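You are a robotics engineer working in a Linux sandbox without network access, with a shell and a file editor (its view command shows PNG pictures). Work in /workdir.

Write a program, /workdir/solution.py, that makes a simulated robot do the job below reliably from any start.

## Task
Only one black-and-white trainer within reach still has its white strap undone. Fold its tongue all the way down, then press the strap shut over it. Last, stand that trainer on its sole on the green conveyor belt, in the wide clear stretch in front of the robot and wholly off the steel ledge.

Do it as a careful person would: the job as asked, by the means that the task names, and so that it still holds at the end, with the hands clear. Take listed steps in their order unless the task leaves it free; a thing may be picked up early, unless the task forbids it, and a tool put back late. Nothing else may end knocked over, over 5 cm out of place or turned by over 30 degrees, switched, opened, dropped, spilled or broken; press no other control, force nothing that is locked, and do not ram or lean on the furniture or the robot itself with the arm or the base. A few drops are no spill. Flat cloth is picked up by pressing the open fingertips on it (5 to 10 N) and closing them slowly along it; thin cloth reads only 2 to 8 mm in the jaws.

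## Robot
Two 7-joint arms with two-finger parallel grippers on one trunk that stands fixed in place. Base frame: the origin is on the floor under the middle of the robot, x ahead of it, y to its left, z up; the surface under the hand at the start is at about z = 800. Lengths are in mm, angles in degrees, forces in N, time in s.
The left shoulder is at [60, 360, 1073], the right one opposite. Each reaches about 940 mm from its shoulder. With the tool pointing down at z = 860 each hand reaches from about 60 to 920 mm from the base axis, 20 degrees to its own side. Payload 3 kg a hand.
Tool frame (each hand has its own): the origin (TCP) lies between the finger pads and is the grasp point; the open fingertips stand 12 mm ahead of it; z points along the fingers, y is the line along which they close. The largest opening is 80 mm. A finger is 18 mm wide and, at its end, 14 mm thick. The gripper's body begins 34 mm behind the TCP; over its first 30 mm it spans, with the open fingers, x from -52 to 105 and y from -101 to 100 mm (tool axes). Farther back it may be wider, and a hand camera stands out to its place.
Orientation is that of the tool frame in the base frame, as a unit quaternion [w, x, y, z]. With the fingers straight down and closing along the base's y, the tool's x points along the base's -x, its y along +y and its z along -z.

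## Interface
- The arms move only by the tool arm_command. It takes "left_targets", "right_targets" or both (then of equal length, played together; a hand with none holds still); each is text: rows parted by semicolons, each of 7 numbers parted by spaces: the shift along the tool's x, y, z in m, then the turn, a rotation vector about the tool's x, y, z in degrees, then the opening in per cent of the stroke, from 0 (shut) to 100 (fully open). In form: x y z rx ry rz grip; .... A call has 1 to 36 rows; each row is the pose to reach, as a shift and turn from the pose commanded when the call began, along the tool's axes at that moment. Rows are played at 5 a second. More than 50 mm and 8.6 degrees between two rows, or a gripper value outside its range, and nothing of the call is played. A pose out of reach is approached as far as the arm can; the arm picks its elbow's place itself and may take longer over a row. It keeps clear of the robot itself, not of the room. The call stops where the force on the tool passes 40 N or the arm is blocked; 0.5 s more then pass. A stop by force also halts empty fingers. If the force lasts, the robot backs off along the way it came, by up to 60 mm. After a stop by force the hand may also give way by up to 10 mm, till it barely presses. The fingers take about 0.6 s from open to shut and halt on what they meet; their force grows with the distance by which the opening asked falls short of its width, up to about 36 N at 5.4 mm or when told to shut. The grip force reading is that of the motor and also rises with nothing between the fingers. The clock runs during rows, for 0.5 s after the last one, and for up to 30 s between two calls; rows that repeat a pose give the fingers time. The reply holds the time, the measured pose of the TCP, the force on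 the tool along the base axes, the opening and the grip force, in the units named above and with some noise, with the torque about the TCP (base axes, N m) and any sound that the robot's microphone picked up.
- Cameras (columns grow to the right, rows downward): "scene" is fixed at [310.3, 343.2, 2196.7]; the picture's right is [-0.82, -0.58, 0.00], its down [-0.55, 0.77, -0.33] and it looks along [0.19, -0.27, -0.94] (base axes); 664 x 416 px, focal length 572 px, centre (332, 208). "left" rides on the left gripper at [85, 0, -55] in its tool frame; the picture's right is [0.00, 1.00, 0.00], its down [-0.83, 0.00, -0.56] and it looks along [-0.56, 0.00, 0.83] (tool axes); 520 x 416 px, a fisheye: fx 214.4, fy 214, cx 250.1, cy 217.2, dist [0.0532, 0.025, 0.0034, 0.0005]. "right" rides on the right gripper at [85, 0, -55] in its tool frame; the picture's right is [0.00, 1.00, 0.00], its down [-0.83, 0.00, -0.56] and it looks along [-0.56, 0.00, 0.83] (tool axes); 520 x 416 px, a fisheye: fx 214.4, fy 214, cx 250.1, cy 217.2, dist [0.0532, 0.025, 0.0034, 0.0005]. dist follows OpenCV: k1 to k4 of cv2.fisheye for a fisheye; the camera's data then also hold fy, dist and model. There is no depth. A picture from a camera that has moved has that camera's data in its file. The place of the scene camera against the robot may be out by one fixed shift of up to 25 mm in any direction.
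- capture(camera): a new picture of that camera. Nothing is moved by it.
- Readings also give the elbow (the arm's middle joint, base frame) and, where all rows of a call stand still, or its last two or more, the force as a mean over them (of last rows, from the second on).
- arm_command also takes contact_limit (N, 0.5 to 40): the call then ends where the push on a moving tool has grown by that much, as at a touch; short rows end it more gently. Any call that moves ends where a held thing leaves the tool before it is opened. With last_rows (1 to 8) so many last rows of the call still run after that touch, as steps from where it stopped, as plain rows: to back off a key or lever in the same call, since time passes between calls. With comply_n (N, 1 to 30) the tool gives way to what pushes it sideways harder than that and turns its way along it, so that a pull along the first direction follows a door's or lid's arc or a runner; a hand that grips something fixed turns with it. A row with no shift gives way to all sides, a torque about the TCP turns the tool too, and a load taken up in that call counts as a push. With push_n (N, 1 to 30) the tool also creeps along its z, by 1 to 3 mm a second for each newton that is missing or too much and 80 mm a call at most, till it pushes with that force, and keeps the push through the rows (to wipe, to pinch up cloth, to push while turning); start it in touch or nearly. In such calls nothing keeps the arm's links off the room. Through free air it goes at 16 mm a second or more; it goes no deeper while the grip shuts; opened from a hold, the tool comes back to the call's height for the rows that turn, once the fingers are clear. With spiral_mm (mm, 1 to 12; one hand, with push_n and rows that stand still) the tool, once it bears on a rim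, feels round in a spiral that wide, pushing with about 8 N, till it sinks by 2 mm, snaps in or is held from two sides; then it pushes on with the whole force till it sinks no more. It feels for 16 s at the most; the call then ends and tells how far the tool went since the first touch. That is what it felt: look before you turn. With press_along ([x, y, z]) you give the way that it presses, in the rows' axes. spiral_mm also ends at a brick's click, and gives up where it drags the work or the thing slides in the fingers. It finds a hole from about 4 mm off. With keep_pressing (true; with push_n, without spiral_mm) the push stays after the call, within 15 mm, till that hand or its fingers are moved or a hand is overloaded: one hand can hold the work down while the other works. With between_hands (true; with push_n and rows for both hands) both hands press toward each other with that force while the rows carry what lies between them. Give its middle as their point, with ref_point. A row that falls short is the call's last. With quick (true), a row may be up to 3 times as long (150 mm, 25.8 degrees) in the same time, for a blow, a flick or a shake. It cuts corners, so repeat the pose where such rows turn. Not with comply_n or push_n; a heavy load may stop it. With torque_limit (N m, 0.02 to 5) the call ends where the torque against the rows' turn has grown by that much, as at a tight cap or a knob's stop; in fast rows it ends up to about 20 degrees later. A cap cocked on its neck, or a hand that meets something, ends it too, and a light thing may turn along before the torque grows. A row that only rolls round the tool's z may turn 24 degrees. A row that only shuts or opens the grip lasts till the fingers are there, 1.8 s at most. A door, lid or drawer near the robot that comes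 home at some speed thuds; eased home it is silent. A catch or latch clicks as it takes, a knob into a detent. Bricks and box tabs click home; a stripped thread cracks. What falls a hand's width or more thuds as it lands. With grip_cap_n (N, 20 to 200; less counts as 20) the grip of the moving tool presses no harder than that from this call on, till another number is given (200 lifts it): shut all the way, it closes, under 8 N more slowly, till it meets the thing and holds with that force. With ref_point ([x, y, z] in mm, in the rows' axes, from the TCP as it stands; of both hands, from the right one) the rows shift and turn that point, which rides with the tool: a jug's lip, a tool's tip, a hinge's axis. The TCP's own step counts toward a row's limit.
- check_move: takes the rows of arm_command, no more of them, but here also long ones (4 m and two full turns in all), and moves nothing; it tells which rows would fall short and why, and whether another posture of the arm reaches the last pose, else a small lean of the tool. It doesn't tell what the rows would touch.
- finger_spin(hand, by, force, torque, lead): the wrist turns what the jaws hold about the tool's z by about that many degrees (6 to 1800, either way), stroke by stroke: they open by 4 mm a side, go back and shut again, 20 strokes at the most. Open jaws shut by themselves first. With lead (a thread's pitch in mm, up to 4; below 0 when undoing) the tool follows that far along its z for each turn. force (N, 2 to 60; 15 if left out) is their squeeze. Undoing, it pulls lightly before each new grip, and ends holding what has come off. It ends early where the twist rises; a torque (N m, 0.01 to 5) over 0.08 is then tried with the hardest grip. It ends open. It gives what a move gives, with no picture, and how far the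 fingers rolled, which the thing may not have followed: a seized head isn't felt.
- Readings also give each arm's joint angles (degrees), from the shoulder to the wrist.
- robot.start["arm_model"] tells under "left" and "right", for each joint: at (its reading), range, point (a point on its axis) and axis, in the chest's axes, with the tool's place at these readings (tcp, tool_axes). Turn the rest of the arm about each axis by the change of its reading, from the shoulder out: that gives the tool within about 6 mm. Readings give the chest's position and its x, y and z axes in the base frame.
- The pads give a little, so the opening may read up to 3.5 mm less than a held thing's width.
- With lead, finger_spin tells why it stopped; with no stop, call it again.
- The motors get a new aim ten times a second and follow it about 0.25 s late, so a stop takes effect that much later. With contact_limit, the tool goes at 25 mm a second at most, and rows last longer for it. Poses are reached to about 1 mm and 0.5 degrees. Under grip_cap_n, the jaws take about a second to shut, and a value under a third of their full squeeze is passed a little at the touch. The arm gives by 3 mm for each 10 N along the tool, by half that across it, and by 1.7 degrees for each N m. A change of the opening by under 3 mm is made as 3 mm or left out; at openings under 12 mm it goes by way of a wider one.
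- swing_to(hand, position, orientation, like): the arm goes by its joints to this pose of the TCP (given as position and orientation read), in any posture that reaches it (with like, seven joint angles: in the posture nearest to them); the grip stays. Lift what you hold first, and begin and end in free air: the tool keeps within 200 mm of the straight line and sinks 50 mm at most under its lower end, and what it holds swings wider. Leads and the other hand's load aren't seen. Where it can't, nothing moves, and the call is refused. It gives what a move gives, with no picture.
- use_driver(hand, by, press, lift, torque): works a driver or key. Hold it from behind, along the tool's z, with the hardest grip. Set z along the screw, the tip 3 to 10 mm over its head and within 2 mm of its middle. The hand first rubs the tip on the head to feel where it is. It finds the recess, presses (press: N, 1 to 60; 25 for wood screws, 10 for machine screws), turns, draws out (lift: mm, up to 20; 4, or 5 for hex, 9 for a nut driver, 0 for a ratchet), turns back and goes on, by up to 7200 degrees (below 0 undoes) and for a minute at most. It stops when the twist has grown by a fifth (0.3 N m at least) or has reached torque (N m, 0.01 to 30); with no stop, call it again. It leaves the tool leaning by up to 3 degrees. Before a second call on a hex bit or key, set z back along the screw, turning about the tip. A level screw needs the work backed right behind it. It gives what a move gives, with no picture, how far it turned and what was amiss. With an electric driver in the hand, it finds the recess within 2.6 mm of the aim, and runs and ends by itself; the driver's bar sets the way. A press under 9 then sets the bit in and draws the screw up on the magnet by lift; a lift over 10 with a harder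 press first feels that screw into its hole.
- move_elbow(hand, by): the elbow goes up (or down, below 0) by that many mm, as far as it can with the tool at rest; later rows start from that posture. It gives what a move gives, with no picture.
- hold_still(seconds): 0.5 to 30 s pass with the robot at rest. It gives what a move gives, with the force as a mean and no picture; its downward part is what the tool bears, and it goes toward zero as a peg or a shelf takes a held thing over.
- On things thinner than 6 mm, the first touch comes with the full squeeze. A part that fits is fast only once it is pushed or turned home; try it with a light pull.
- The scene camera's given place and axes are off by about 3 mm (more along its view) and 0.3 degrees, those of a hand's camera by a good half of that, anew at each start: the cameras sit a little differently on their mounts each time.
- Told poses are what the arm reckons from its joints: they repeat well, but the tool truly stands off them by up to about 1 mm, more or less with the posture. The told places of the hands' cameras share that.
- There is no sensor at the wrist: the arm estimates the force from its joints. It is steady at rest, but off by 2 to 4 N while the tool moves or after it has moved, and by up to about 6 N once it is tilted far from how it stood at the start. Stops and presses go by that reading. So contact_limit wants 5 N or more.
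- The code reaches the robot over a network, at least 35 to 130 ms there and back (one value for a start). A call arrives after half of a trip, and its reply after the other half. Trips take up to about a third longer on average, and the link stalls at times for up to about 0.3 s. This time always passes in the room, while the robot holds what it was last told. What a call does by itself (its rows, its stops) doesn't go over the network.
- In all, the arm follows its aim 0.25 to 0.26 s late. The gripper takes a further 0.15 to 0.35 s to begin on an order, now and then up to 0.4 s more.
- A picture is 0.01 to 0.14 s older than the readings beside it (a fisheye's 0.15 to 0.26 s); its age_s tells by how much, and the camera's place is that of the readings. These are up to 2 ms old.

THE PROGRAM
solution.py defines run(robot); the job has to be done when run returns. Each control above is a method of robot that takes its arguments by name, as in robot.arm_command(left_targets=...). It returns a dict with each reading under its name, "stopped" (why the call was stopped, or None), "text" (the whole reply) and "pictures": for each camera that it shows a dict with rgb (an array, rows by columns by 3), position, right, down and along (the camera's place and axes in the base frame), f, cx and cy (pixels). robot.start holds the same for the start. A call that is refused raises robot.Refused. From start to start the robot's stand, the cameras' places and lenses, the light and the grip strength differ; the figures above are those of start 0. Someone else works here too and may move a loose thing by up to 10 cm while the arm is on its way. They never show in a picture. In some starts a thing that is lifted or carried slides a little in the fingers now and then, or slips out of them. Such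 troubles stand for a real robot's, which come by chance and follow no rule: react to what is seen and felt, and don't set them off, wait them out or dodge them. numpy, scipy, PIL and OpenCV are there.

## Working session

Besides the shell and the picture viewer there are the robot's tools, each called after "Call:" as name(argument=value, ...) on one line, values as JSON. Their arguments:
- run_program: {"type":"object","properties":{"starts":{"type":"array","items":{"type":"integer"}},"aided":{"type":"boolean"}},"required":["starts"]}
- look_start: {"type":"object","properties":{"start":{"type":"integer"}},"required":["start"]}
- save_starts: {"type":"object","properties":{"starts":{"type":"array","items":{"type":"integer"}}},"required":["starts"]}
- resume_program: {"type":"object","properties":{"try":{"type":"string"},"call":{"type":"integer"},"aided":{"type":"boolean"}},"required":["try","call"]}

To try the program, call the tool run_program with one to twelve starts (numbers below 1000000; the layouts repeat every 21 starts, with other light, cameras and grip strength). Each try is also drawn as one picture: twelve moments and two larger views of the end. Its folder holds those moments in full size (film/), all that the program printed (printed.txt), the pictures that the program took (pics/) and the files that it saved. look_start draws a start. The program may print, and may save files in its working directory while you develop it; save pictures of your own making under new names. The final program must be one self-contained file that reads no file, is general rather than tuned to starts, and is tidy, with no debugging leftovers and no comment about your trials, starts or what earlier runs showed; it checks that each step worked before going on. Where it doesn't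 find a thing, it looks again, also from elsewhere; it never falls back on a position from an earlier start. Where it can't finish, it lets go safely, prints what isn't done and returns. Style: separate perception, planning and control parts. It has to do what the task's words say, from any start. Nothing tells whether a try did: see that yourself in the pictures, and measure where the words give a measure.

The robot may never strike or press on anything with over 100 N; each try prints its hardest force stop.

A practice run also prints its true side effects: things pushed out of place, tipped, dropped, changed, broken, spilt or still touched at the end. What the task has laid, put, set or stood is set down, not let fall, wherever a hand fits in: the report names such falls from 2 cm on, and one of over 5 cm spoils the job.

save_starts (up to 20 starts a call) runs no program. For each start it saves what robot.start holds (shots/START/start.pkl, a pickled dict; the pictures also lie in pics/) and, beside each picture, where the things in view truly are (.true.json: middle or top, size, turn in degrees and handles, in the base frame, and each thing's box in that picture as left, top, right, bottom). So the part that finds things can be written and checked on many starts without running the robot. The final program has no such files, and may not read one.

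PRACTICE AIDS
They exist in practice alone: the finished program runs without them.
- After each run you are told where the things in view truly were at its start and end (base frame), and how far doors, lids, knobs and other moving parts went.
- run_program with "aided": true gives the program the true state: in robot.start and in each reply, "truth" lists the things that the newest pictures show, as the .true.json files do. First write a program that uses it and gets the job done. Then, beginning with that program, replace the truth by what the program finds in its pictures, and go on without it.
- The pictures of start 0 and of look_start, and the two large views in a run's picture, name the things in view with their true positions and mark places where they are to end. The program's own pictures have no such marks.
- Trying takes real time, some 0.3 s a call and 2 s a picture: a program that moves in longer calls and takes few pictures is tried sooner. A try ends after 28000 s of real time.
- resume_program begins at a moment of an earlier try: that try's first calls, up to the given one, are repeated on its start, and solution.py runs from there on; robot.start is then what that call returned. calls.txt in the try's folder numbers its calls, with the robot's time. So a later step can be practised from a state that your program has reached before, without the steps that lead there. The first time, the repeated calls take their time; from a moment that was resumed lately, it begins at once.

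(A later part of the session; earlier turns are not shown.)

```bash
cd /workdir; mkdir -p tmp; cat > tmp/summ.py <<'E'
import json,pickle,numpy as np,glob
for s in range(40):
    T={}
    things=[]
    for c in ['scene','left','right']:
        for t in json.load(open(f'shots/{s}/pics/000_{c}.true.json'))['things']:
            t={k:v for k,v in t.items() if k!='box'}
            if t not in things: things.append(t)
    d=pickle.load(open(f'shots/{s}/start.pkl','rb'))
    print('---',s,d['left_position'],d['right_position'],d['chest position'],d['pictures']['scene']['position'])
    for t in things:
        if 'trainer' in t['name'] or 'belt' in t['name'] or t.get('now',0)>1: print('   ',t)
E
python3 tmp/summ.py | sed 's/\.0//g' | head -170
```

```text
--- 0 [606.4, 341.1, 1083.2] [513.6, -120.2, 1132.1] [0, 0, 1073.2] [ 310.3  343.2 2196.7]
    {'name': 'shoe tongue', 'centre': [510, 39, 898], 'handles': [[502, 42, 924]], 'moves': 'turns', 'axis': [0.42, 0.91, 0], 'pivot': [530, 29, 868], 'now': 35, 'shut_open': [0, 75]}
    {'name': 'hook-and-loop strap', 'centre': [484, -2, 891], 'handles': [[485, 0, 911]], 'moves': 'turns', 'axis': [0.91, -0.42, 0], 'pivot': [488, 6, 862], 'now': 60, 'shut_open': [0, 88]}
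    {'name': 'medium black-and-white left trainer', 'centre': [502, 42, 853], 'size': [86, 238, 106], 'yaw': -115, 'tilt': 0, 'foot_top_z': [800, 906]}
    {'name': 'conveyor belt', 'top': [850, 80, 800], 'size': [400, 380], 'yaw': -90}
    {'name': 'strap end', 'centre': [492, 15, 946], 'moves': 'turns', 'axis': [0.91, -0.42, 0], 'pivot': [487, 4, 917], 'now': 48, 'shut_open': [0, 70]}
--- 1 [550.6, 339, 1136.8] [631.3, -163.7, 1096.6] [-0, 0.1, 1072.8] [ 930.2  -18.9 1826.1]
    {'name': 'shoe tongue', 'centre': [510, 89, 898], 'handles': [[502, 92, 924]], 'moves': 'turns', 'axis': [0.42, 0.91, 0], 'pivot': [530, 79, 868], 'now': 35, 'shut_open': [0, 75]}
    {'name': 'hook-and-loop strap', 'centre': [484, 48, 891], 'handles': [[485, 50, 911]], 'moves': 'turns', 'axis': [0.91, -0.42, 0], 'pivot': [488, 56, 862], 'now': 60, 'shut_open': [0, 88]}
    {'name': 'medium black-and-white left trainer', 'centre': [502, 92, 853], 'size': [86, 238, 106], 'yaw': -115, 'tilt': 0, 'foot_top_z': [800, 906]}
    {'name': 'conveyor belt', 'top': [850, 130, 800], 'size': [400, 380], 'yaw': -90}
    {'name': 'medium black-and-white right trainer', 'centre': [726, -155, 853], 'size': [86, 238, 106], 'yaw': -90, 'tilt': 0, 'foot_top_z': [800, 906]}
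--- 2 [531.5, 257.9, 1057.1] [553.9, -197.4, 1055.9] [0.2, -0, 1072.9] [ 345.8   68.1 2214. ]
    {'name': 'shoe tongue', 'centre': [510, -11, 898], 'handles': [[502, -8, 924]], 'moves': 'turns', 'axis': [0.42, 0.91, 0], 'pivot': [530, -21, 868], 'now': 35, 'shut_open': [0, 75]}
    {'name': 'hook-and-loop strap', 'centre': [484, -52, 891], 'handles': [[485, -50, 911]], 'moves': 'turns', 'axis': [0.91, -0.42, 0], 'pivot': [488, -44, 862], 'now': 60, 'shut_open': [0, 88]}
    {'name': 'medium black-and-white left trainer', 'centre': [502, -8, 853], 'size': [86, 238, 106], 'yaw': -115, 'tilt': 0, 'foot_top_z': [800, 906]}
    {'name': 'conveyor belt', 'top': [850, 30, 800], 'size': [400, 380], 'yaw': -90}
    {'name': 'strap end', 'centre': [492, -35, 946], 'moves': 'turns', 'axis': [0.91, -0.42, 0], 'pivot': [487, -46, 917], 'now': 48, 'shut_open': [0, 70]}
--- 3 [510.3, 314.6, 1150.5] [547.2, -242.1, 1114] [-0.1, -0, 1073.3] [ 771.9  -27.7 1869.6]
    {'name': 'shoe tongue', 'centre': [510, 39, 898], 'handles': [[502, 42, 924]], 'moves': 'turns', 'axis': [0.42, 0.91, 0], 'pivot': [530, 29, 868], 'now': 35, 'shut_open': [0, 75]}
    {'name': 'hook-and-loop strap', 'centre': [484, -2, 891], 'handles': [[485, 0, 911]], 'moves': 'turns', 'axis': [0.91, -0.42, 0], 'pivot': [488, 6, 862], 'now': 60, 'shut_open': [0, 88]}
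    {'name': 'medium black-and-white left trainer', 'centre': [502, 42, 853], 'size': [86, 238, 106], 'yaw': -115, 'tilt': 0, 'foot_top_z': [800, 906]}
    {'name': 'conveyor belt', 'top': [850, 80, 800], 'size': [400, 380], 'yaw': -90}
--- 4 [498.5, 284.2, 1088.3] [405.5, -65.9, 1073.7] [0, -0.1, 1072.8] [ 816.3    4.3 1871.2]
    {'name': 'shoe tongue', 'centre': [510, 89, 898], 'handles': [[502, 92, 924]], 'moves': 'turns', 'axis': [0.42, 0.91, 0], 'pivot': [530, 79, 868], 'now': 35, 'shut_open': [0, 75]}
    {'name': 'hook-and-loop strap', 'centre': [484, 48, 891], 'handles': [[485, 50, 911]], 'moves': 'turns', 'axis': [0.91, -0.42, 0], 'pivot': [488, 56, 862], 'now': 60, 'shut_open': [0, 88]}
    {'name': 'medium black-and-white left trainer', 'centre': [502, 92, 853], 'size': [86, 238, 106], 'yaw': -115, 'tilt': 0, 'foot_top_z': [800, 906]}
    {'name': 'conveyor belt', 'top': [850, 130, 800], 'size': [400, 380], 'yaw': -90}
    {'name': 'strap end', 'centre': [492, 65, 946], 'moves': 'turns', 'axis': [0.91, -0.42, 0], 'pivot': [487, 54, 917], 'now': 48, 'shut_open': [0, 70]}
--- 5 [520.4, 265.3, 1074.8] [470.4, -247.1, 1082.6] [-0.1, 0.1, 1073.2] [ 514.2   40.4 1881.4]
    {'name': 'shoe tongue', 'centre': [510, -11, 898], 'handles': [[502, -8, 924]], 'moves': 'turns', 'axis': [0.42, 0.91, 0], 'pivot': [530, -21, 868], 'now': 35, 'shut_open': [0, 75]}
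    {'name': 'hook-and-loop strap', 'centre': [484, -52, 891], 'handles': [[485, -50, 911]], 'moves': 'turns', 'axis': [0.91, -0.42, 0], 'pivot': [488, -44, 862], 'now': 60, 'shut_open': [0, 88]}
    {'name': 'medium black-and-white left trainer', 'centre': [502, -8, 853], 'size': [86, 238, 106], 'yaw': -115, 'tilt': 0, 'foot_top_z': [800, 906]}
    {'name': 'conveyor belt', 'top': [850, 30, 800], 'size': [400, 380], 'yaw': -90}
--- 6 [538.3, 312.6, 1091.4] [646.9, -110.8, 1097.3] [-0.1, 0, 1073.1] [ 821.9   62.6 1869.3]
    {'name': 'shoe tongue', 'centre': [510, 89, 898], 'handles': [[502, 92, 924]], 'moves': 'turns', 'axis': [0.42, 0.91, 0], 'pivot': [530, 79, 868], 'now': 35, 'shut_open': [0, 75]}
    {'name': 'hook-and-loop strap', 'centre': [484, 48, 891], 'handles': [[485, 50, 911]], 'moves': 'turns', 'axis': [0.91, -0.42, 0], 'pivot': [488, 56, 862], 'now': 60, 'shut_open': [0, 88]}
    {'name': 'medium black-and-white left trainer', 'centre': [502, 92, 853], 'size': [86, 238, 106], 'yaw': -115, 'tilt': 0, 'foot_top_z': [800, 906]}
    {'name': 'conveyor belt', 'top': [850, 130, 800], 'size': [400, 380], 'yaw': -90}
--- 7 [544.3, 168.2, 1133.8] [500.4, -234.7, 1069.1] [-0.1, -0.1, 1072.9] [ 144.8   84.4 2131.6]
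    {'name': 'shoe tongue', 'centre': [510, -11, 898], 'handles': [[502, -8, 924]], 'moves': 'turns', 'axis': [0.42, 0.91, 0], 'pivot': [530, -21, 868], 'now': 35, 'shut_open': [0, 75]}
    {'name': 'hook-and-loop strap', 'centre': [484, -52, 891], 'handles': [[485, -50, 911]], 'moves': 'turns', 'axis': [0.91, -0.42, 0], 'pivot': [488, -44, 862], 'now': 60, 'shut_open': [0, 88]}
    {'name': 'medium black-and-white left trainer', 'centre': [502, -8, 853], 'size': [86, 238, 106], 'yaw': -115, 'tilt': 0, 'foot_top_z': [800, 906]}
    {'name': 'conveyor belt', 'top': [850, 30, 800], 'size': [400, 380], 'yaw': -90}
    {'name': 'strap end', 'centre': [492, -35, 946], 'moves': 'turns', 'axis': [0.91, -0.42, 0], 'pivot': [487, -46, 917], 'now': 48, 'shut_open': [0, 70]}
--- 8 [541.2, 182.7, 1162.3] [634.2, -237.3, 1146.8] [-0.1, 0.1, 1072.9] [ 829.2  -83.3 1861.6]
    {'name': 'shoe tongue', 'centre': [510, -11, 898], 'handles': [[502, -8, 924]], 'moves': 'turns', 'axis': [0.42, 0.91, 0], 'pivot': [530, -21, 868], 'now': 35, 'shut_open': [0, 75]}
    {'name': 'hook-and-loop strap', 'centre': [484, -52, 891], 'handles': [[485, -50, 911]], 'moves': 'turns', 'axis': [0.91, -0.42, 0], 'pivot': [488, -44, 862], 'now': 60, 'shut_open': [0, 88]}
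    {'name': 'medium black-and-white left trainer', 'centre': [502, -8, 853], 'size': [86, 238, 106], 'yaw': -115, 'tilt': 0, 'foot_top_z': [800, 906]}
    {'name': 'conveyor belt', 'top': [850, 30, 800], 'size': [400, 380], 'yaw': -90}
    {'name': 'strap end', 'centre': [492, -35, 946], 'moves': 'turns', 'axis': [0.91, -0.42, 0], 'pivot': [487, -46, 917], 'now': 48, 'shut_open': [0, 70]}
--- 9 [558.6, 182.6, 1123.6] [645.9, -268.1, 1145.7] [0.1, -0.1, 1073] [ 485.    28.7 1866.2]
    {'name': 'shoe tongue', 'centre': [510, -11, 898], 'handles': [[502, -8, 924]], 'moves': 'turns', 'axis': [0.42, 0.91, 0], 'pivot': [530, -21, 868], 'now': 35, 'shut_open': [0, 75]}
    {'name': 'hook-and-loop strap', 'centre': [484, -52, 891], 'handles': [[485, -50, 911]], 'moves': 'turns', 'axis': [0.91, -0.42, 0], 'pivot': [488, -44, 862], 'now': 60, 'shut_open': [0, 88]}
    {'name': 'medium black-and-white left trainer', 'centre': [502, -8, 853], 'size': [86, 238, 106], 'yaw': -115, 'tilt': 0, 'foot_top_z': [800, 906]}
    {'name': 'conveyor belt', 'top': [850, 30, 800], 'size': [400, 380], 'yaw': -90}
    {'name': 'strap end', 'centre': [492, -35, 946], 'moves': 'turns', 'axis': [0.91, -0.42, 0], 'pivot': [487, -46, 917], 'now': 48, 'shut_open': [0, 70]}
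--- 10 [604.3, 258.6, 1135.9] [517, -202, 1094] [-0, 0.1, 1073] [ 861.4  -61.  1865.5]
    {'name': 'shoe tongue', 'centre': [510, -11, 898], 'handles': [[502, -8, 924]], 'moves': 'turns', 'axis': [0.42, 0.91, 0], 'pivot': [530, -21, 868], 'now': 35, 'shut_open': [0, 75]}
    {'name': 'hook-and-loop strap', 'centre': [484, -52, 891], 'handles': [[485, -50, 911]], 'moves': 'turns', 'axis': [0.91, -0.42, 0], 'pivot': [488, -44, 862], 'now': 60, 'shut_open': [0, 88]}
    {'name': 'medium black-and-white left trainer', 'centre': [502, -8, 853], 'size': [86, 238, 106], 'yaw': -115, 'tilt': 0, 'foot_top_z': [800, 906]}
    {'name': 'conveyor belt', 'top': [850, 30, 800], 'size': [400, 380], 'yaw': -90}
    {'name': 'strap end', 'centre': [492, -35, 946], 'moves': 'turns', 'axis': [0.91, -0.42, 0], 'pivot': [487, -46, 917], 'now': 48, 'shut_open': [0, 70]}
--- 11 [545.4, 176.4, 1114.8] [592.3, -296.8, 1071.1] [0.1, -0.1, 1073] [ 903.6  -50.4 1835.3]
    {'name': 'shoe tongue', 'centre': [510, -11, 898], 'handles': [[502, -8, 924]], 'moves': 'turns', 'axis': [0.42, 0.91, 0], 'pivot': [530, -21, 868], 'now': 35, 'shut_open': [0, 75]}
    {'name': 'hook-and-loop strap', 'centre': [484, -52, 891], 'handles': [[485, -50, 911]], 'moves': 'turns', 'axis': [0.91, -0.42, 0], 'pivot': [488, -44, 862], 'now': 60, 'shut_open': [0, 88]}
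    {'name': 'medium black-and-white left trainer', 'centre': [502, -8, 853], 'size': [86, 238, 106], 'yaw': -115, 'tilt': 0, 'foot_top_z': [800, 906]}
    {'name': 'conveyor belt', 'top': [850, 30, 800], 'size': [400, 380], 'yaw': -90}
--- 12 [487.2, 201.1, 1160.6] [460.1, -258.1, 1123.9] [-0, 0, 1073] [ 351.2  193.6 1809.6]
    {'name': 'shoe tongue', 'centre': [510, -11, 898], 'handles': [[502, -8, 924]], 'moves': 'turns', 'axis': [0.42, 0.91, 0], 'pivot': [530, -21, 868], 'now': 35, 'shut_open': [0, 75]}
    {'name': 'hook-and-loop strap', 'centre': [484, -52, 891], 'handles': [[485, -50, 911]], 'moves': 'turns', 'axis': [0.91, -0.42, 0], 'pivot': [488, -44, 862], 'now': 60, 'shut_open': [0, 88]}
    {'name': 'medium black-and-white left trainer', 'centre': [502, -8, 853], 'size': [86, 238, 106], 'yaw': -115, 'tilt': 0, 'foot_top_z': [800, 906]}
    {'name': 'conveyor belt', 'top': [850, 30, 800], 'size': [400, 380], 'yaw': -90}
    {'name': 'strap end', 'centre': [492, -35, 946], 'moves': 'turns', 'axis': [0.91, -0.42, 0], 'pivot': [487, -46, 917], 'now': 48, 'shut_open': [0, 70]}
--- 13 [480.6, 196.1, 1116.7] [609.9, -294.8, 1057.3] [0.1, -0.1, 1073.2] [ 760.7 -102.9 1865.1]
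    {'name': 'shoe tongue', 'centre': [510, -11, 898], 'handles': [[502, -8, 924]], 'moves': 'turns', 'axis': [0.42, 0.91, 0], 'pivot': [530, -21, 868], 'now': 35, 'shut_open': [0, 75]}
    {'name': 'hook-and-loop strap', 'centre': [484, -52, 891], 'handles': [[485, -50, 911]], 'moves': 'turns', 'axis': [0.91, -0.42, 0], 'pivot': [488, -44, 862], 'now': 60, 'shut_open': [0, 88]}
    {'name': 'medium black-and-white left trainer', 'centre': [502, -8, 853], 'size': [86, 238, 106], 'yaw': -115, 'tilt': 0, 'foot_top_z': [800, 906]}
    {'name': 'conveyor belt', 'top': [850, 30, 800], 'size': [400, 380], 'yaw': -90}
--- 14 [534.5, 255.9, 1110.6] [551.4, -286.6, 1129.1] [0.1, -0.1, 1073.1] [ 793.7  -41.1 1867.9]
    {'name': 'shoe tongue', 'centre': [510, -11, 898], 'handles': [[502, -8, 924]], 'moves': 'turns', 'axis': [0.42, 0.91, 0], 'pivot': [530, -21, 868], 'now': 35, 'shut_open': [0, 75]}
    {'name': 'hook-and-loop strap', 'centre': [484, -52, 891], 'handles': [[485, -50, 911]], 'moves': 'turns', 'axis': [0.91, -0.42, 0], 'pivot': [488, -44, 862], 'now': 60, 'shut_open': [0, 88]}
    {'name': 'medium black-and-white left trainer', 'centre': [502, -8, 853], 'size': [86, 238, 106], 'yaw': -115, 'tilt': 0, 'foot_top_z': [800, 906]}
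    {'name': 'conveyor belt', 'top': [850, 30, 800], 'size': [400, 380], 'yaw': -90}
--- 15 [618.5, 224.6, 1074.4] [588.3, -264.6, 1124.9] [0.1, 0.3, 1072.9] [ 861.9  121.8 1841.4]
    {'name': 'shoe tongue', 'centre': [510, -11, 898], 'handles': [[502, -8, 924]], 'moves': 'turns', 'axis': [0.42, 0.91, 0], 'pivot': [530, -21, 868], 'now': 35, 'shut_open': [0, 75]}
    {'name': 'hook-and-loop strap', 'centre': [484, -52, 891], 'handles': [[485, -50, 911]], 'moves': 'turns', 'axis': [0.91, -0.42, 0], 'pivot': [488, -44, 862], 'now': 60, 'shut_open': [0, 88]}
    {'name': 'medium black-and-white left trainer', 'centre': [502, -8, 853], 'size': [86, 238, 106], 'yaw': -115, 'tilt': 0, 'foot_top_z': [800, 906]}
    {'name': 'conveyor belt', 'top': [850, 30, 800], 'size': [400, 380], 'yaw': -90}
--- 16 [552.2, 257.2, 1073.6] [529.4, -222.2, 1074.7] [-0.3, 0, 1072.9] [ 227.   180.5 2163.4]
    {'name': 'shoe tongue', 'centre': [510, -11, 898], 'handles': [[502, -8, 924]], 'moves': 'turns', 'axis': [0.42, 0.91, 0], 'pivot': [530, -21, 868], 'now': 35, 'shut_open': [0, 75]}
    {'name': 'hook-and-loop strap', 'centre': [484, -52, 891], 'handles': [[485, -50, 911]], 'moves': 'turns', 'axis': [0.91, -0.42, 0], 'pivot': [488, -44, 862], 'now': 60, 'shut_open': [0, 88]}
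    {'name': 'medium black-and-white left trainer', 'centre': [502, -8, 853], 'size': [86, 238, 106], 'yaw': -115, 'tilt': 0, 'foot_top_z': [800, 906]}
    {'name': 'conveyor belt', 'top': [850, 30, 800], 'size': [400, 380], 'yaw': -90}
    {'name': 'strap end', 'centre': [492, -35, 946], 'moves': 'turns', 'axis': [0.91, -0.42, 0], 'pivot': [487, -46, 917], 'now': 48, 'shut_open': [0, 70]}
--- 17 [597.5, 279.3, 1161.9] [554.7, -252.8, 1062] [-0.1, -0.1, 1073.2] [ 264.2  234.3 2164.6]
    {'name': 'shoe tongue', 'centre': [510, -11, 898], 'handles': [[502, -8, 924]], 'moves': 'turns', 'axis': [0.42, 0.91, 0], 'pivot': [530, -21, 868], 'now': 35, 'shut_open': [0, 75]}
    {'name': 'hook-and-loop strap', 'centre': [484, -52, 891], 'handles': [[485, -50, 911]], 'moves': 'turns', 'axis': [0.91, -0.42, 0], 'pivot': [488, -44, 862], 'now': 60, 'shut_open': [0, 88]}
    {'name': 'medium black-and-white left trainer', 'centre': [502, -8, 853], 'size': [86, 238, 106], 'yaw': -115, 'tilt': 0, 'foot_top_z': [800, 906]}
    {'name': 'conveyor belt', 'top': [850, 30, 800], 'size': [400, 380], 'yaw': -90}
    {'name': 'strap end', 'centre': [492, -35, 946], 'moves': 'turns', 'axis': [0.91, -0.42, 0], 'pivot': [487, -46, 917], 'now': 48, 'shut_open': [0, 70]}
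--- 18 [618.7, 289.2, 1074.3] [494, -237.4, 1128.1] [0, 0.1, 1073.1] [ 834.6  -62.1 1871.1]
    {'name': 'shoe tongue', 'centre': [510, -11, 898], 'handles': [[502, -8, 924]], 'moves': 'turns', 'axis': [0.42, 0.91, 0], 'pivot': [530, -21, 868], 'now': 35, 'shut_open': [0, 75]}
    {'name': 'hook-and-loop strap', 'centre': [484, -52, 891], 'handles': [[485, -50, 911]], 'moves': 'turns', 'axis': [0.91, -0.42, 0], 'pivot': [488, -44, 862], 'now': 60, 'shut_open': [0, 88]}
    {'name': 'medium black-and-white left trainer', 'centre': [502, -8, 853], 'size': [86, 238, 106], 'yaw': -115, 'tilt': 0, 'foot_top_z': [800, 906]}
    {'name': 'conveyor belt', 'top': [850, 30, 800], 'size': [400, 380], 'yaw': -90}
    {'name': 'large black-and-white right trainer', 'centre': [696, 308, 855], 'size': [87, 252, 109], 'yaw': -86, 'tilt': 0, 'foot_top_z': [800, 909]}
--- 19 [549.9, 258.5, 1055.7] [609.1, -289.5, 1057.3] [0, 0, 1072.9] [ 942.4  -51.7 1827.6]
    {'name': 'shoe tongue', 'centre': [510, -11, 898], 'handles': [[502, -8, 924]], 'moves': 'turns', 'axis': [0.42, 0.91, 0], 'pivot': [530, -21, 868], 'now': 35, 'shut_open': [0, 75]}
    {'name': 'hook-and-loop strap', 'centre': [484, -52, 891], 'handles': [[485, -50, 911]], 'moves': 'turns', 'axis': [0.91, -0.42, 0], 'pivot': [488, -44, 862], 'now': 60, 'shut_open': [0, 88]}
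    {'name': 'medium black-and-white left trainer', 'centre': [502, -8, 853], 'size': [86, 238, 106], 'yaw': -115, 'tilt': 0, 'foot_top_z': [800, 906]}
    {'name': 'conveyor belt', 'top': [850, 30, 800], 'size': [400, 380], 'yaw': -90}
--- 20 [620.3, 214, 1087.8] [499, -261.8, 1105.9] [-0.1, -0.1, 1073] [ 384.4  214.9 1813.4]
    {'name': 'shoe tongue', 'centre': [510, -11, 898], 'handles': [[502, -8, 924]], 'moves': 'turns', 'axis': [0.42, 0.91, 0], 'pivot': [530, -21, 868], 'now': 35, 'shut_open': [0, 75]}
    {'name': 'hook-and-loop strap', 'centre': [484, -52, 891], 'handles': [[485, -50, 911]], 'moves': 'turns', 'axis': [0.91, -0.42, 0], 'pivot': [488, -44, 862], 'now': 60, 'shut_open': [0, 88]}
    {'name': 'medium black-and-white left trainer', 'centre': [502, -8, 853], 'size': [86, 238, 106], 'yaw': -115, 'tilt': 0, 'foot_top_z': [800, 906]}
    {'name': 'conveyor belt', 'top': [850, 30, 800], 'size': [400, 380], 'yaw': -90}
--- 21 [542.7, 297.2, 1090.6] [551.9, -192.2, 1154.7] [-0.1, 0, 1073.1] [ 921.7   -9.4 1839.6]
    {'name': 'shoe tongue', 'centre': [510, 39, 898], 'handles': [[502, 42, 924]], 'moves': 'turns', 'axis': [0.42, 0.91, 0], 'pivot': [530, 29, 868], 'now': 35, 'shut_open': [0, 75]}
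    {'name': 'hook-and-loop strap', 'centre': [484, -2, 891], 'handles': [[485, 0, 911]], 'moves': 'turns', 'axis': [0.91, -0.42, 0], 'pivot': [488, 6, 862], 'now': 60, 'shut_open': [0, 88]}
    {'name': 'medium black-and-white left trainer', 'centre': [502, 42, 853], 'size': [86, 238, 106], 'yaw': -115, 'tilt': 0, 'foot_top_z': [800, 906]}
    {'name': 'conveyor belt', 'top': [850, 80, 800], 'size': [400, 380], 'yaw': -90}
--- 22 [539.8, 381.1, 1136.5] [658.4, -127.6, 1147.9] [-0.1, 0.3, 1073] [ 344.1  142.5 1846.7]
    {'name': 'shoe tongue', 'centre': [510, 89, 898], 'handles': [[502, 92, 924]], 'moves': 'turns', 'axis': [0.42, 0.91, 0], 'pivot': [530, 79, 868], 'now': 35, 'shut_open': [0, 75]}
    {'name': 'hook-and-loop strap', 'centre': [484, 48, 891], 'handles': [[485, 50, 911]], 'moves': 'turns', 'axis': [0.91, -0.42, 0], 'pivot': [488, 56, 862], 'now': 60, 'shut_open': [0, 88]}
    {'name': 'medium black-and-white left trainer', 'centre': [502, 92, 853], 'size': [86, 238, 106], 'yaw': -115, 'tilt': 0, 'foot_top_z': [800, 906]}
    {'name': 'conveyor belt', 'top': [850, 130, 800], 'size': [400, 380], 'yaw': -90}
--- 23 [641, 266.4, 1162.7] [454.9, -242.1, 1075.9] [0.1, 0.1, 1072.9] [ 863.2  -87.6 1857.5]
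    {'name': 'shoe tongue', 'centre': [510, -11, 898], 'handles': [[502, -8, 924]], 'moves': 'turns', 'axis': [0.42, 0.91, 0], 'pivot': [530, -21, 868], 'now': 35, 'shut_open': [0, 75]}
    {'name': 'hook-and-loop strap', 'centre': [484, -52, 891], 'handles': [[485, -50, 911]], 'moves': 'turns', 'axis': [0.91, -0.42, 0], 'pivot': [488, -44, 862], 'now': 60, 'shut_open': [0, 88]}
    {'name': 'medium black-and-white left trainer', 'centre': [502, -8, 853], 'size': [86, 238, 106], 'yaw': -115, 'tilt': 0, 'foot_top_z': [800, 906]}
    {'name': 'conveyor belt', 'top': [850, 30, 800], 'size': [400, 380], 'yaw': -90}
    {'name': 'strap end', 'centre': [492, -35, 946], 'moves': 'turns', 'axis': [0.91, -0.42, 0], 'pivot': [487, -46, 917], 'now': 48, 'shut_open': [0, 70]}
--- 24 [502, 248.8, 1060.5] [502.1, -125.5, 1134.5] [0, -0.1, 1073] [ 949.6   -5.3 2205.4]
    {'name': 'shoe tongue', 'centre': [510, 39, 898], 'handles': [[502, 42, 924]], 'moves': 'turns', 'axis': [0.42, 0.91, 0], 'pivot': [530, 29, 868], 'now': 35, 'shut_open': [0, 75]}
    {'name': 'hook-and-loop strap', 'centre': [484, -2, 891], 'handles': [[485, 0, 911]], 'moves': 'turns', 'axis': [0.91, -0.42, 0], 'pivot': [488, 6, 862], 'now': 60, 'shut_open': [0, 88]}
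    {'name': 'medium black-and-white left trainer', 'centre': [502, 42, 853], 'size': [86, 238, 106], 'yaw': -115, 'tilt': 0, 'foot_top_z': [800, 906]}
    {'name': 'conveyor belt', 'top': [850, 80, 800], 'size': [400, 380], 'yaw': -90}
    {'name': 'strap end', 'centre': [492, 15, 946], 'moves': 'turns', 'axis': [0.91, -0.42, 0], 'pivot': [487, 4, 917], 'now': 48, 'shut_open': [0, 70]}
--- 25 [501.1, 278.4, 1144.5] [571.8, -132.3, 1096.9] [0.1, -0, 1073.1] [ 915.8  -36.1 1831. ]
    {'name': 'shoe tongue', 'centre': [510, 89, 898], 'handles': [[502, 92, 924]], 'moves': 'turns', 'axis': [0.42, 0.91, 0], 'pivot': [530, 79, 868], 'now': 35, 'shut_open': [0, 75]}
    {'name': 'hook-and-loop strap', 'centre': [484, 48, 891], 'handles': [[485, 50, 911]], 'moves': 'turns', 'axis': [0.91, -0.42, 0], 'pivot': [488, 56, 862], 'now': 60, 'shut_open': [0, 88]}
    {'name': 'medium black-and-white left trainer', 'centre': [502, 92, 853], 'size': [86, 238, 106], 'yaw': -115, 'tilt': 0, 'foot_top_z': [800, 906]}
    {'name': 'conveyor belt', 'top': [850, 130, 800], 'size': [400, 380], 'yaw': -90}
    {'name': 'strap end', 'centre': [492, 65, 946], 'moves': 'turns', 'axis': [0.91, -0.42, 0], 'pivot': [487, 54, 917], 'now': 48, 'shut_open': [0, 70]}
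--- 26 [636.9, 276.7, 1131.2] [497.5, -265.7, 1056.6] [-0.2, 0.1, 1072.9] [ 884.3 -137.  1843.1]
    {'name': 'shoe tongue', 'centre': [510, -11, 898], 'handles': [[502, -8, 924]], 'moves': 'turns', 'axis': [0.42, 0.91, 0], 'pivot': [530, -21, 868], 'now': 35, 'shut_open': [0, 75]}
    {'name': 'hook-and-loop strap', 'centre': [484, -52, 891], 'handles': [[485, -50, 911]], 'moves': 'turns', 'axis': [0.91, -0.42, 0], 'pivot': [488, -44, 862], 'now': 60, 'shut_open': [0, 88]}
    {'name': 'medium black-and-white left trainer', 'centre': [502, -8, 853], 'size': [86, 238, 106], 'yaw': -115, 'tilt': 0, 'foot_top_z': [800, 906]}
    {'name': 'conveyor belt', 'top': [850, 30, 800], 'size': [400, 380], 'yaw': -90}
    {'name': 'strap end', 'centre': [492, -35, 946], 'moves': 'turns', 'axis': [0.91, -0.42, 0], 'pivot': [487, -46, 917], 'now': 48, 'shut_open': [0, 70]}
--- 27 [496, 340.9, 1152.7] [677.6, -114.2, 1070.4] [-0, 0.2, 1073] [ 797.3  -11.3 1868.1]
    {'name': 'shoe tongue', 'centre': [510, 89, 898], 'handles': [[502, 92, 924]], 'moves': 'turns', 'axis': [0.42, 0.91, 0], 'pivot': [530, 79, 868], 'now': 35, 'shut_open': [0, 75]}
    {'name': 'hook-and-loop strap', 'centre': [484, 48, 891], 'handles': [[485, 50, 911]], 'moves': 'turns', 'axis': [0.91, -0.42, 0], 'pivot': [488, 56, 862], 'now': 60, 'shut_open': [0, 88]}
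    {'name': 'medium black-and-white left trainer', 'centre': [502, 92, 853], 'size': [86, 238, 106], 'yaw': -115, 'tilt': 0, 'foot_top_z': [800, 906]}
    {'name': 'conveyor belt', 'top': [850, 130, 800], 'size': [400, 380], 'yaw': -90}
    {'name': 'medium black-and-white right trainer', 'centre': [726, -155, 853], 'size': [86, 238, 106], 'yaw': -90, 'tilt': 0, 'foot_top_z': [800, 906]}
    {'name': 'strap end', 'centre': [492, 65, 946], 'moves': 'turns', 'axis': [0.91, -0.42, 0], 'pivot': [487, 54, 917], 'now': 48, 'shut_open': [0, 70]}
--- 28 [643.3, 261.9, 1151.1] [552.3, -303.8, 1083] [-0.2, -0.2, 1073.2] [ 884.6  -41.5 1845. ]
    {'name': 'shoe tongue', 'centre': [510, -11, 898], 'handles': [[502, -8, 924]], 'moves': 'turns', 'axis': [0.42, 0.91, 0], 'pivot': [530, -21, 868], 'now': 35, 'shut_open': [0, 75]}
    {'name': 'hook-and-loop strap', 'centre': [484, -52, 891], 'handles': [[485, -50, 911]], 'moves': 'turns', 'axis': [0.91, -0.42, 0], 'pivot': [488, -44, 862], 'now': 60, 'shut_open': [0, 88]}
    {'name': 'medium black-and-white left trainer', 'centre': [502, -8, 853], 'size': [86, 238, 106], 'yaw': -115, 'tilt': 0, 'foot_top_z': [800, 906]}
    {'name': 'conveyor belt', 'top': [850, 30, 800], 'size': [400, 380], 'yaw': -90}
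--- 29 [607.4, 313, 1117.4] [501.4, -196.9, 1070.7] [0, 0.1, 1073] [ 426.2   42.9 1886.2]
    {'name': 'shoe tongue', 'centre': [510, -11, 898], 'handles': [[502, -8, 924]], 'moves': 'turns', 'axis': [0.42, 0.91, 0], 'pivot': [530, -21, 868], 'now': 35, 'shut_open': [0, 75]}
    {'name': 'hook-and-loop strap', 'centre': [484, -52, 891], 'handles': [[485, -50, 911]], 'moves': 'turns', 'axis': [0.91, -0.42, 0], 'pivot': [488, -44, 862], 'now': 60, 'shut_open': [0, 88]}
    {'name': 'medium black-and-white left trainer', 'centre': [502, -8, 853], 'size': [86, 238, 106], 'yaw': -115, 'tilt': 0, 'foot_top_z': [800, 906]}
    {'name': 'conveyor belt', 'top': [850, 30, 800], 'size': [400, 380], 'yaw': -90}
    {'name': 'strap end', 'centre': [492, -35, 946], 'moves': 'turns', 'axis': [0.91, -0.42, 0], 'pivot': [487, -46, 917], 'now': 48, 'shut_open': [0, 70]}
--- 30 [494.6, 215.6, 1139.1] [538.9, -247.5, 1139.6] [-0.1, -0.1, 1073.2] [ 937.1  -94.  1828.2]Exception ignored on flushing sys.stdout:
BrokenPipeError: [Errno 32] Broken pipe
```

```bash
cd /workdir; cat > tmp/mont.py <<'E'
import cv2,numpy as np,sys
for k in range(4):
    ims=[cv2.imread(f'shots/{s}/pics/000_scene.png') for s in range(k*6,k*6+6)]
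    cv2.imwrite(f'tmp/m{k}.png',np.vstack([np.hstack(ims[i*2:i*2+2]) for i in range(3)]))
E
python3 tmp/mont.py
```

```text
(no output)
```

View /workdir/tmp/m0.png

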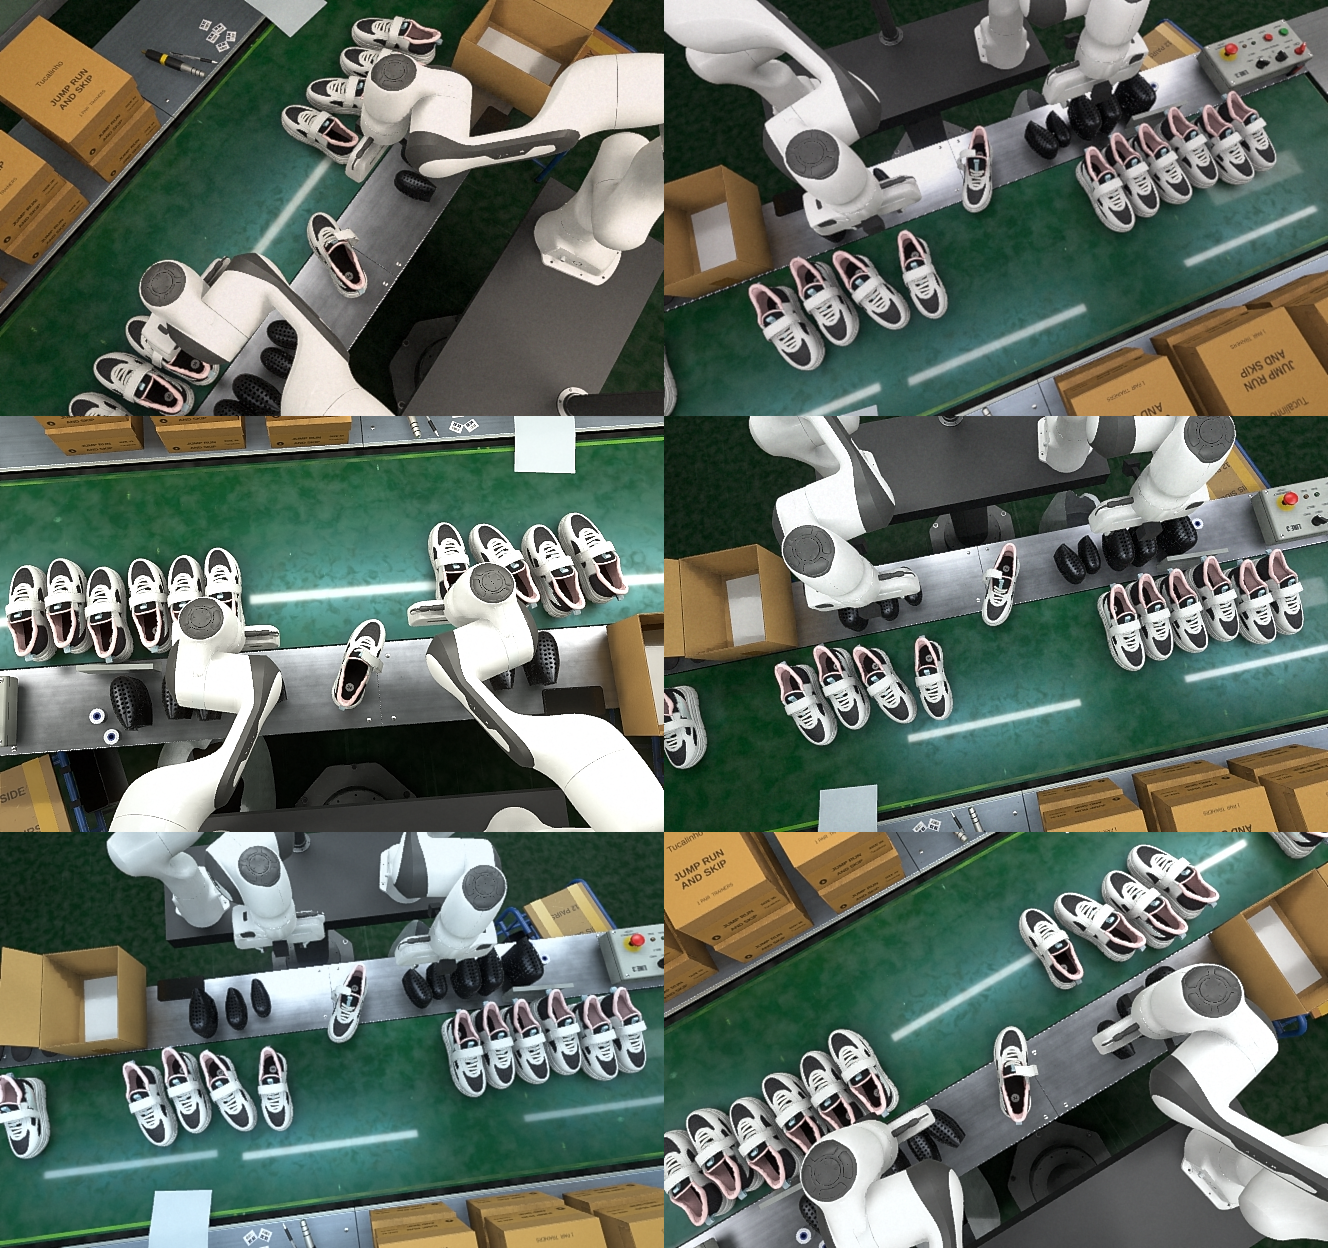

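```bash
cd /workdir; python3 tmp/summ.py | sed 's/\.0//g' | grep -v '^---' | sort | uniq -c | sort -rn | cut -c1-230; cat > tmp/zoom.py <<'E'
import cv2,numpy as np,json
ims=[]
for s in range(24):
    im=cv2.imread(f'shots/{s}/pics/000_scene.png')
    T=json.load(open(f'shots/{s}/pics/000_scene.true.json'))['things']
    b=[t for t in T if t['name']=='medium black-and-white left trainer' and t['centre'][0]<550]
    if not b or 'box' not in b[0]: ims.append(np.zeros((300,300,3),np.uint8)); continue
    b=b[0]['box']; cx,cy=(b[0]+b[2])//2,(b[1]+b[3])//2
    im=cv2.copyMakeBorder(im,100,100,100,100,cv2.BORDER_CONSTANT)
    ims.append(cv2.resize(im[cy+100-60:cy+100+60,cx+100-60:cx+100+60],(300,300),interpolation=cv2.INTER_CUBIC))
cv2.imwrite('tmp/z.png',np.vstack([np.hstack(ims[i*6:i*6+6]) for i in range(4)]))
E
python3 tmp/zoom.py
```

```text
     30     {'name': 'shoe tongue', 'centre': [510, -11, 898], 'handles': [[502, -8, 924]], 'moves': 'turns', 'axis': [0.42, 0.91, 0], 'pivot': [530, -21, 868], 'now': 35, 'shut_open': [0, 75]}
     30     {'name': 'medium black-and-white left trainer', 'centre': [502, -8, 853], 'size': [86, 238, 106], 'yaw': -115, 'tilt': 0, 'foot_top_z': [800, 906]}
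     30     {'name': 'hook-and-loop strap', 'centre': [484, -52, 891], 'handles': [[485, -50, 911]], 'moves': 'turns', 'axis': [0.91, -0.42, 0], 'pivot': [488, -44, 862], 'now': 60, 'shut_open': [0, 88]}
     30     {'name': 'conveyor belt', 'top': [850, 30, 800], 'size': [400, 380], 'yaw': -90}
     16     {'name': 'strap end', 'centre': [492, -35, 946], 'moves': 'turns', 'axis': [0.91, -0.42, 0], 'pivot': [487, -46, 917], 'now': 48, 'shut_open': [0, 70]}
      6     {'name': 'shoe tongue', 'centre': [510, 89, 898], 'handles': [[502, 92, 924]], 'moves': 'turns', 'axis': [0.42, 0.91, 0], 'pivot': [530, 79, 868], 'now': 35, 'shut_open': [0, 75]}
      6     {'name': 'medium black-and-white left trainer', 'centre': [502, 92, 853], 'size': [86, 238, 106], 'yaw': -115, 'tilt': 0, 'foot_top_z': [800, 906]}
      6     {'name': 'hook-and-loop strap', 'centre': [484, 48, 891], 'handles': [[485, 50, 911]], 'moves': 'turns', 'axis': [0.91, -0.42, 0], 'pivot': [488, 56, 862], 'now': 60, 'shut_open': [0, 88]}
      6     {'name': 'conveyor belt', 'top': [850, 130, 800], 'size': [400, 380], 'yaw': -90}
      4     {'name': 'shoe tongue', 'centre': [510, 39, 898], 'handles': [[502, 42, 924]], 'moves': 'turns', 'axis': [0.42, 0.91, 0], 'pivot': [530, 29, 868], 'now': 35, 'shut_open': [0, 75]}
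      4     {'name': 'medium black-and-white left trainer', 'centre': [502, 42, 853], 'size': [86, 238, 106], 'yaw': -115, 'tilt': 0, 'foot_top_z': [800, 906]}
      4     {'name': 'hook-and-loop strap', 'centre': [484, -2, 891], 'handles': [[485, 0, 911]], 'moves': 'turns', 'axis': [0.91, -0.42, 0], 'pivot': [488, 6, 862], 'now': 60, 'shut_open': [0, 88]}
      4     {'name': 'conveyor belt', 'top': [850, 80, 800], 'size': [400, 380], 'yaw': -90}
      3     {'name': 'strap end', 'centre': [492, 65, 946], 'moves': 'turns', 'axis': [0.91, -0.42, 0], 'pivot': [487, 54, 917], 'now': 48, 'shut_open': [0, 70]}
      2     {'name': 'strap end', 'centre': [492, 15, 946], 'moves': 'turns', 'axis': [0.91, -0.42, 0], 'pivot': [487, 4, 917], 'now': 48, 'shut_open': [0, 70]}
      2     {'name': 'medium black-and-white right trainer', 'centre': [726, -155, 853], 'size': [86, 238, 106], 'yaw': -90, 'tilt': 0, 'foot_top_z': [800, 906]}
      1     {'name': 'large black-and-white right trainer', 'centre': [696, 308, 855], 'size': [87, 252, 109], 'yaw': -86, 'tilt': 0, 'foot_top_z': [800, 909]}
```

View /workdir/tmp/z.png

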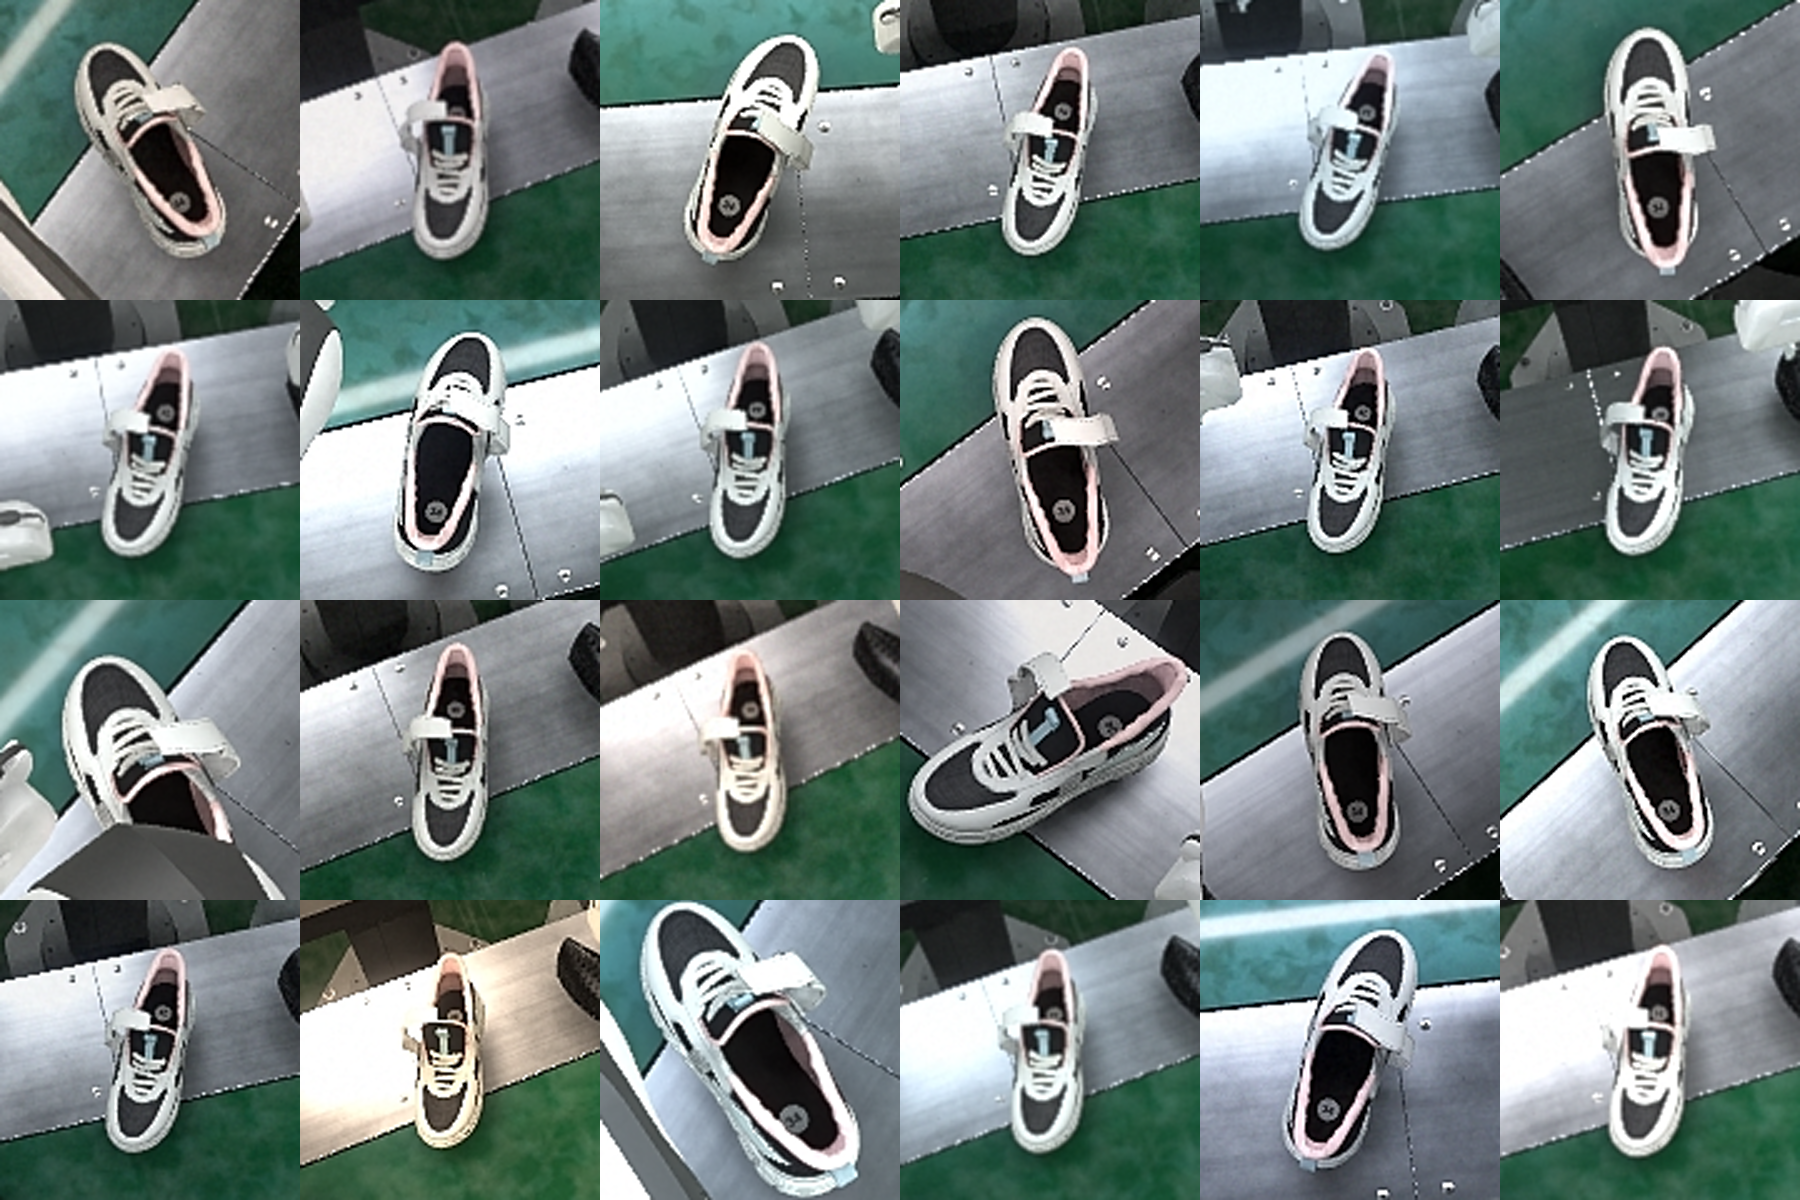

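```bash
cd /workdir; mkdir -p dev; cat > dev/base.py <<'E'
import numpy as np, cv2, pickle, json, time
from scipy.spatial.transform import Rotation as Rot

def unit(v):
    v=np.asarray(v,float); return v/np.linalg.norm(v)
def quat_R(q):
    return Rot.from_quat([q[1],q[2],q[3],q[0]]).as_matrix()
def R_quat(R):
    x,y,z,w=Rot.from_matrix(R).as_quat(); return [w,x,y,z]
def rotv(axis,deg):
    return Rot.from_rotvec(unit(axis)*np.radians(deg)).as_matrix()
DOWN=np.array([[-1.,0,0],[0,1,0],[0,0,-1]])
CAM_P=np.array([85.,0,-55]); CAM_R=np.array([[0,1,0],[-0.8273,0,-0.5617],[-0.5617,0,0.8273]]).T

class Arm:
    def __init__(s,robot,side,log):
        s.robot=robot; s.side=side; s.log=log
        s.take(robot.start); s.p=s.mp.copy(); s.R=s.mR.copy(); s.grip=min(100,s.opening/0.8)
    def take(s,r):
        s.r=r
        s.mp=np.array(r[s.side+'_position']); s.mR=quat_R(r[s.side+'_orientation'])
        s.force=np.array(r[s.side+'_contact_force']); s.opening=r[s.side+'_opening']
    def rows(s,way,step=40.,turn=7.5):
        out=[]; p,R=s.p,s.R
        for (q,Q,g) in way:
            q=np.asarray(q,float)
            rv=Rot.from_matrix(R.T@Q).as_rotvec()
            n=max(1,int(np.ceil(max(np.linalg.norm(q-p)/step,np.degrees(np.linalg.norm(rv))/turn))))
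            for k in range(1,n+1):
                out.append((p+(q-p)*k/n,R@Rot.from_rotvec(rv*k/n).as_matrix(),g))
            p,R=q,Q
        return out
    def text(s,rows):
        t=[]
        for p,R,g in rows:
            d=s.R.T@(p-s.p)/1000; rv=np.degrees(Rot.from_matrix(s.R.T@R).as_rotvec())
            t.append(' '.join(f'{x:.5f}' for x in d)+' '+' '.join(f'{x:.3f}' for x in rv)+f' {g:.1f}')
        return '; '.join(t)
    def play(s,rows,**kw):
        while rows:
            part,rows=rows[:36],rows[36:]
            r=s.robot.arm_command(**{s.side+'_targets':s.text(part)},**kw)
            s.take(r); s.grip=part[-1][2]
            s.p,s.R=part[-1][0].copy(),part[-1][1].copy()
            if r['stopped'] or kw.get('push_n') or kw.get('comply_n'):
                s.p,s.R=s.mp.copy(),s.mR.copy()
            s.log(s,r)
            if r['stopped']: break
        return r
    def go(s,p=None,R=None,g=None,step=40.,turn=7.5,hold=0,**kw):
        w=(s.p if p is None else p,s.R if R is None else R,s.grip if g is None else g)
        rows=s.rows([w],step,turn); rows+= [rows[-1]]*hold
        return s.play(rows,**kw)

def log(a,r):
    print(f"t={r['clock']:.1f} {a.side} p={np.round(a.mp,1)} err={np.round(a.mp-a.p,1)} F={a.force} open={a.opening} gf={r[a.side+'_grasp_force']} stop={r['stopped']} pics={list(r.get('pictures',{}))}")
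    extra=[l for l in r['text'].split('\n') if not l.startswith(('clock','left_','right_','chest'))]
    if extra: print('    ',extra)

def show_truth(r,near=(502,42)):
    for t in r.get('truth',[]) or []:
        c=t.get('centre')
        if c and c[0]<620 and abs(c[1]-near[1])<200: print('     T',{k:v for k,v in t.items() if k not in('box','moves','shut_open')})

def look_pose(cam,target,heading):
    al=unit(np.asarray(target,float)-cam)
    dn=unit(heading-al*(al@heading)); rt=np.cross(dn,al)
    R=np.column_stack([rt,dn,al])@CAM_R.T
    R=Rot.from_matrix(R).as_matrix()
    return cam-R@CAM_P,R
E
cat > dev/survey.py <<'E'
def run(robot):
    print(robot.start.keys()); print(robot.start.get('truth'))
    L=Arm(robot,'left',log); Rr=Arm(robot,'right',log)
    c=np.array([502.,42,800]); u=np.array([np.cos(np.radians(-25)),np.sin(np.radians(-25)),0]); v=np.array([-u[1],u[0],0]); z=np.array([0,0,1.])
    shots=[]
    def shoot(a,cam,tgt,head):
        p,R=look_pose(cam,tgt,head)
        a.go(p,R,hold=1)
        r=robot.capture(camera=a.side); shots.append(r['pictures'][a.side]); print('shot',len(shots)-1,np.round(p),r.keys() if len(shots)==1 else '')
    T=c+z*80
    L.go([450,400,1150])
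    shoot(Rr,c+z*380-u*60,T,u)
    shoot(Rr,c+z*310-u*60,T,u)
    shoot(Rr,c+z*290-u*150,T,u)
    shoot(Rr,c+z*220-u*220,T,u)
    shoot(Rr,c+z*300-u*100-v*100,T,unit(u+v))
    shoot(Rr,c+z*280-v*120,T,v)
    shoot(Rr,c+z*200-v*190,T,v)
    shoot(Rr,c+z*330-u*10,T,u)
    shoot(Rr,c+z*320+u*60,T+u*40,u)
    Rr.go([450,-350,1150],DOWN)
    shoot(L,c+z*300-u*100+v*100,T,unit(u-v))
    shoot(L,c+z*280+v*120,T,-v)
    shoot(L,c+z*220+v*190,T,-v)
    shoot(L,c+z*280+v*120+u*100,T,unit(-v-0.7*u))
    pickle.dump(shots,open('shots.pkl','wb'))
E
cat dev/base.py dev/survey.py > solution.py
```

```text
(no output)
```

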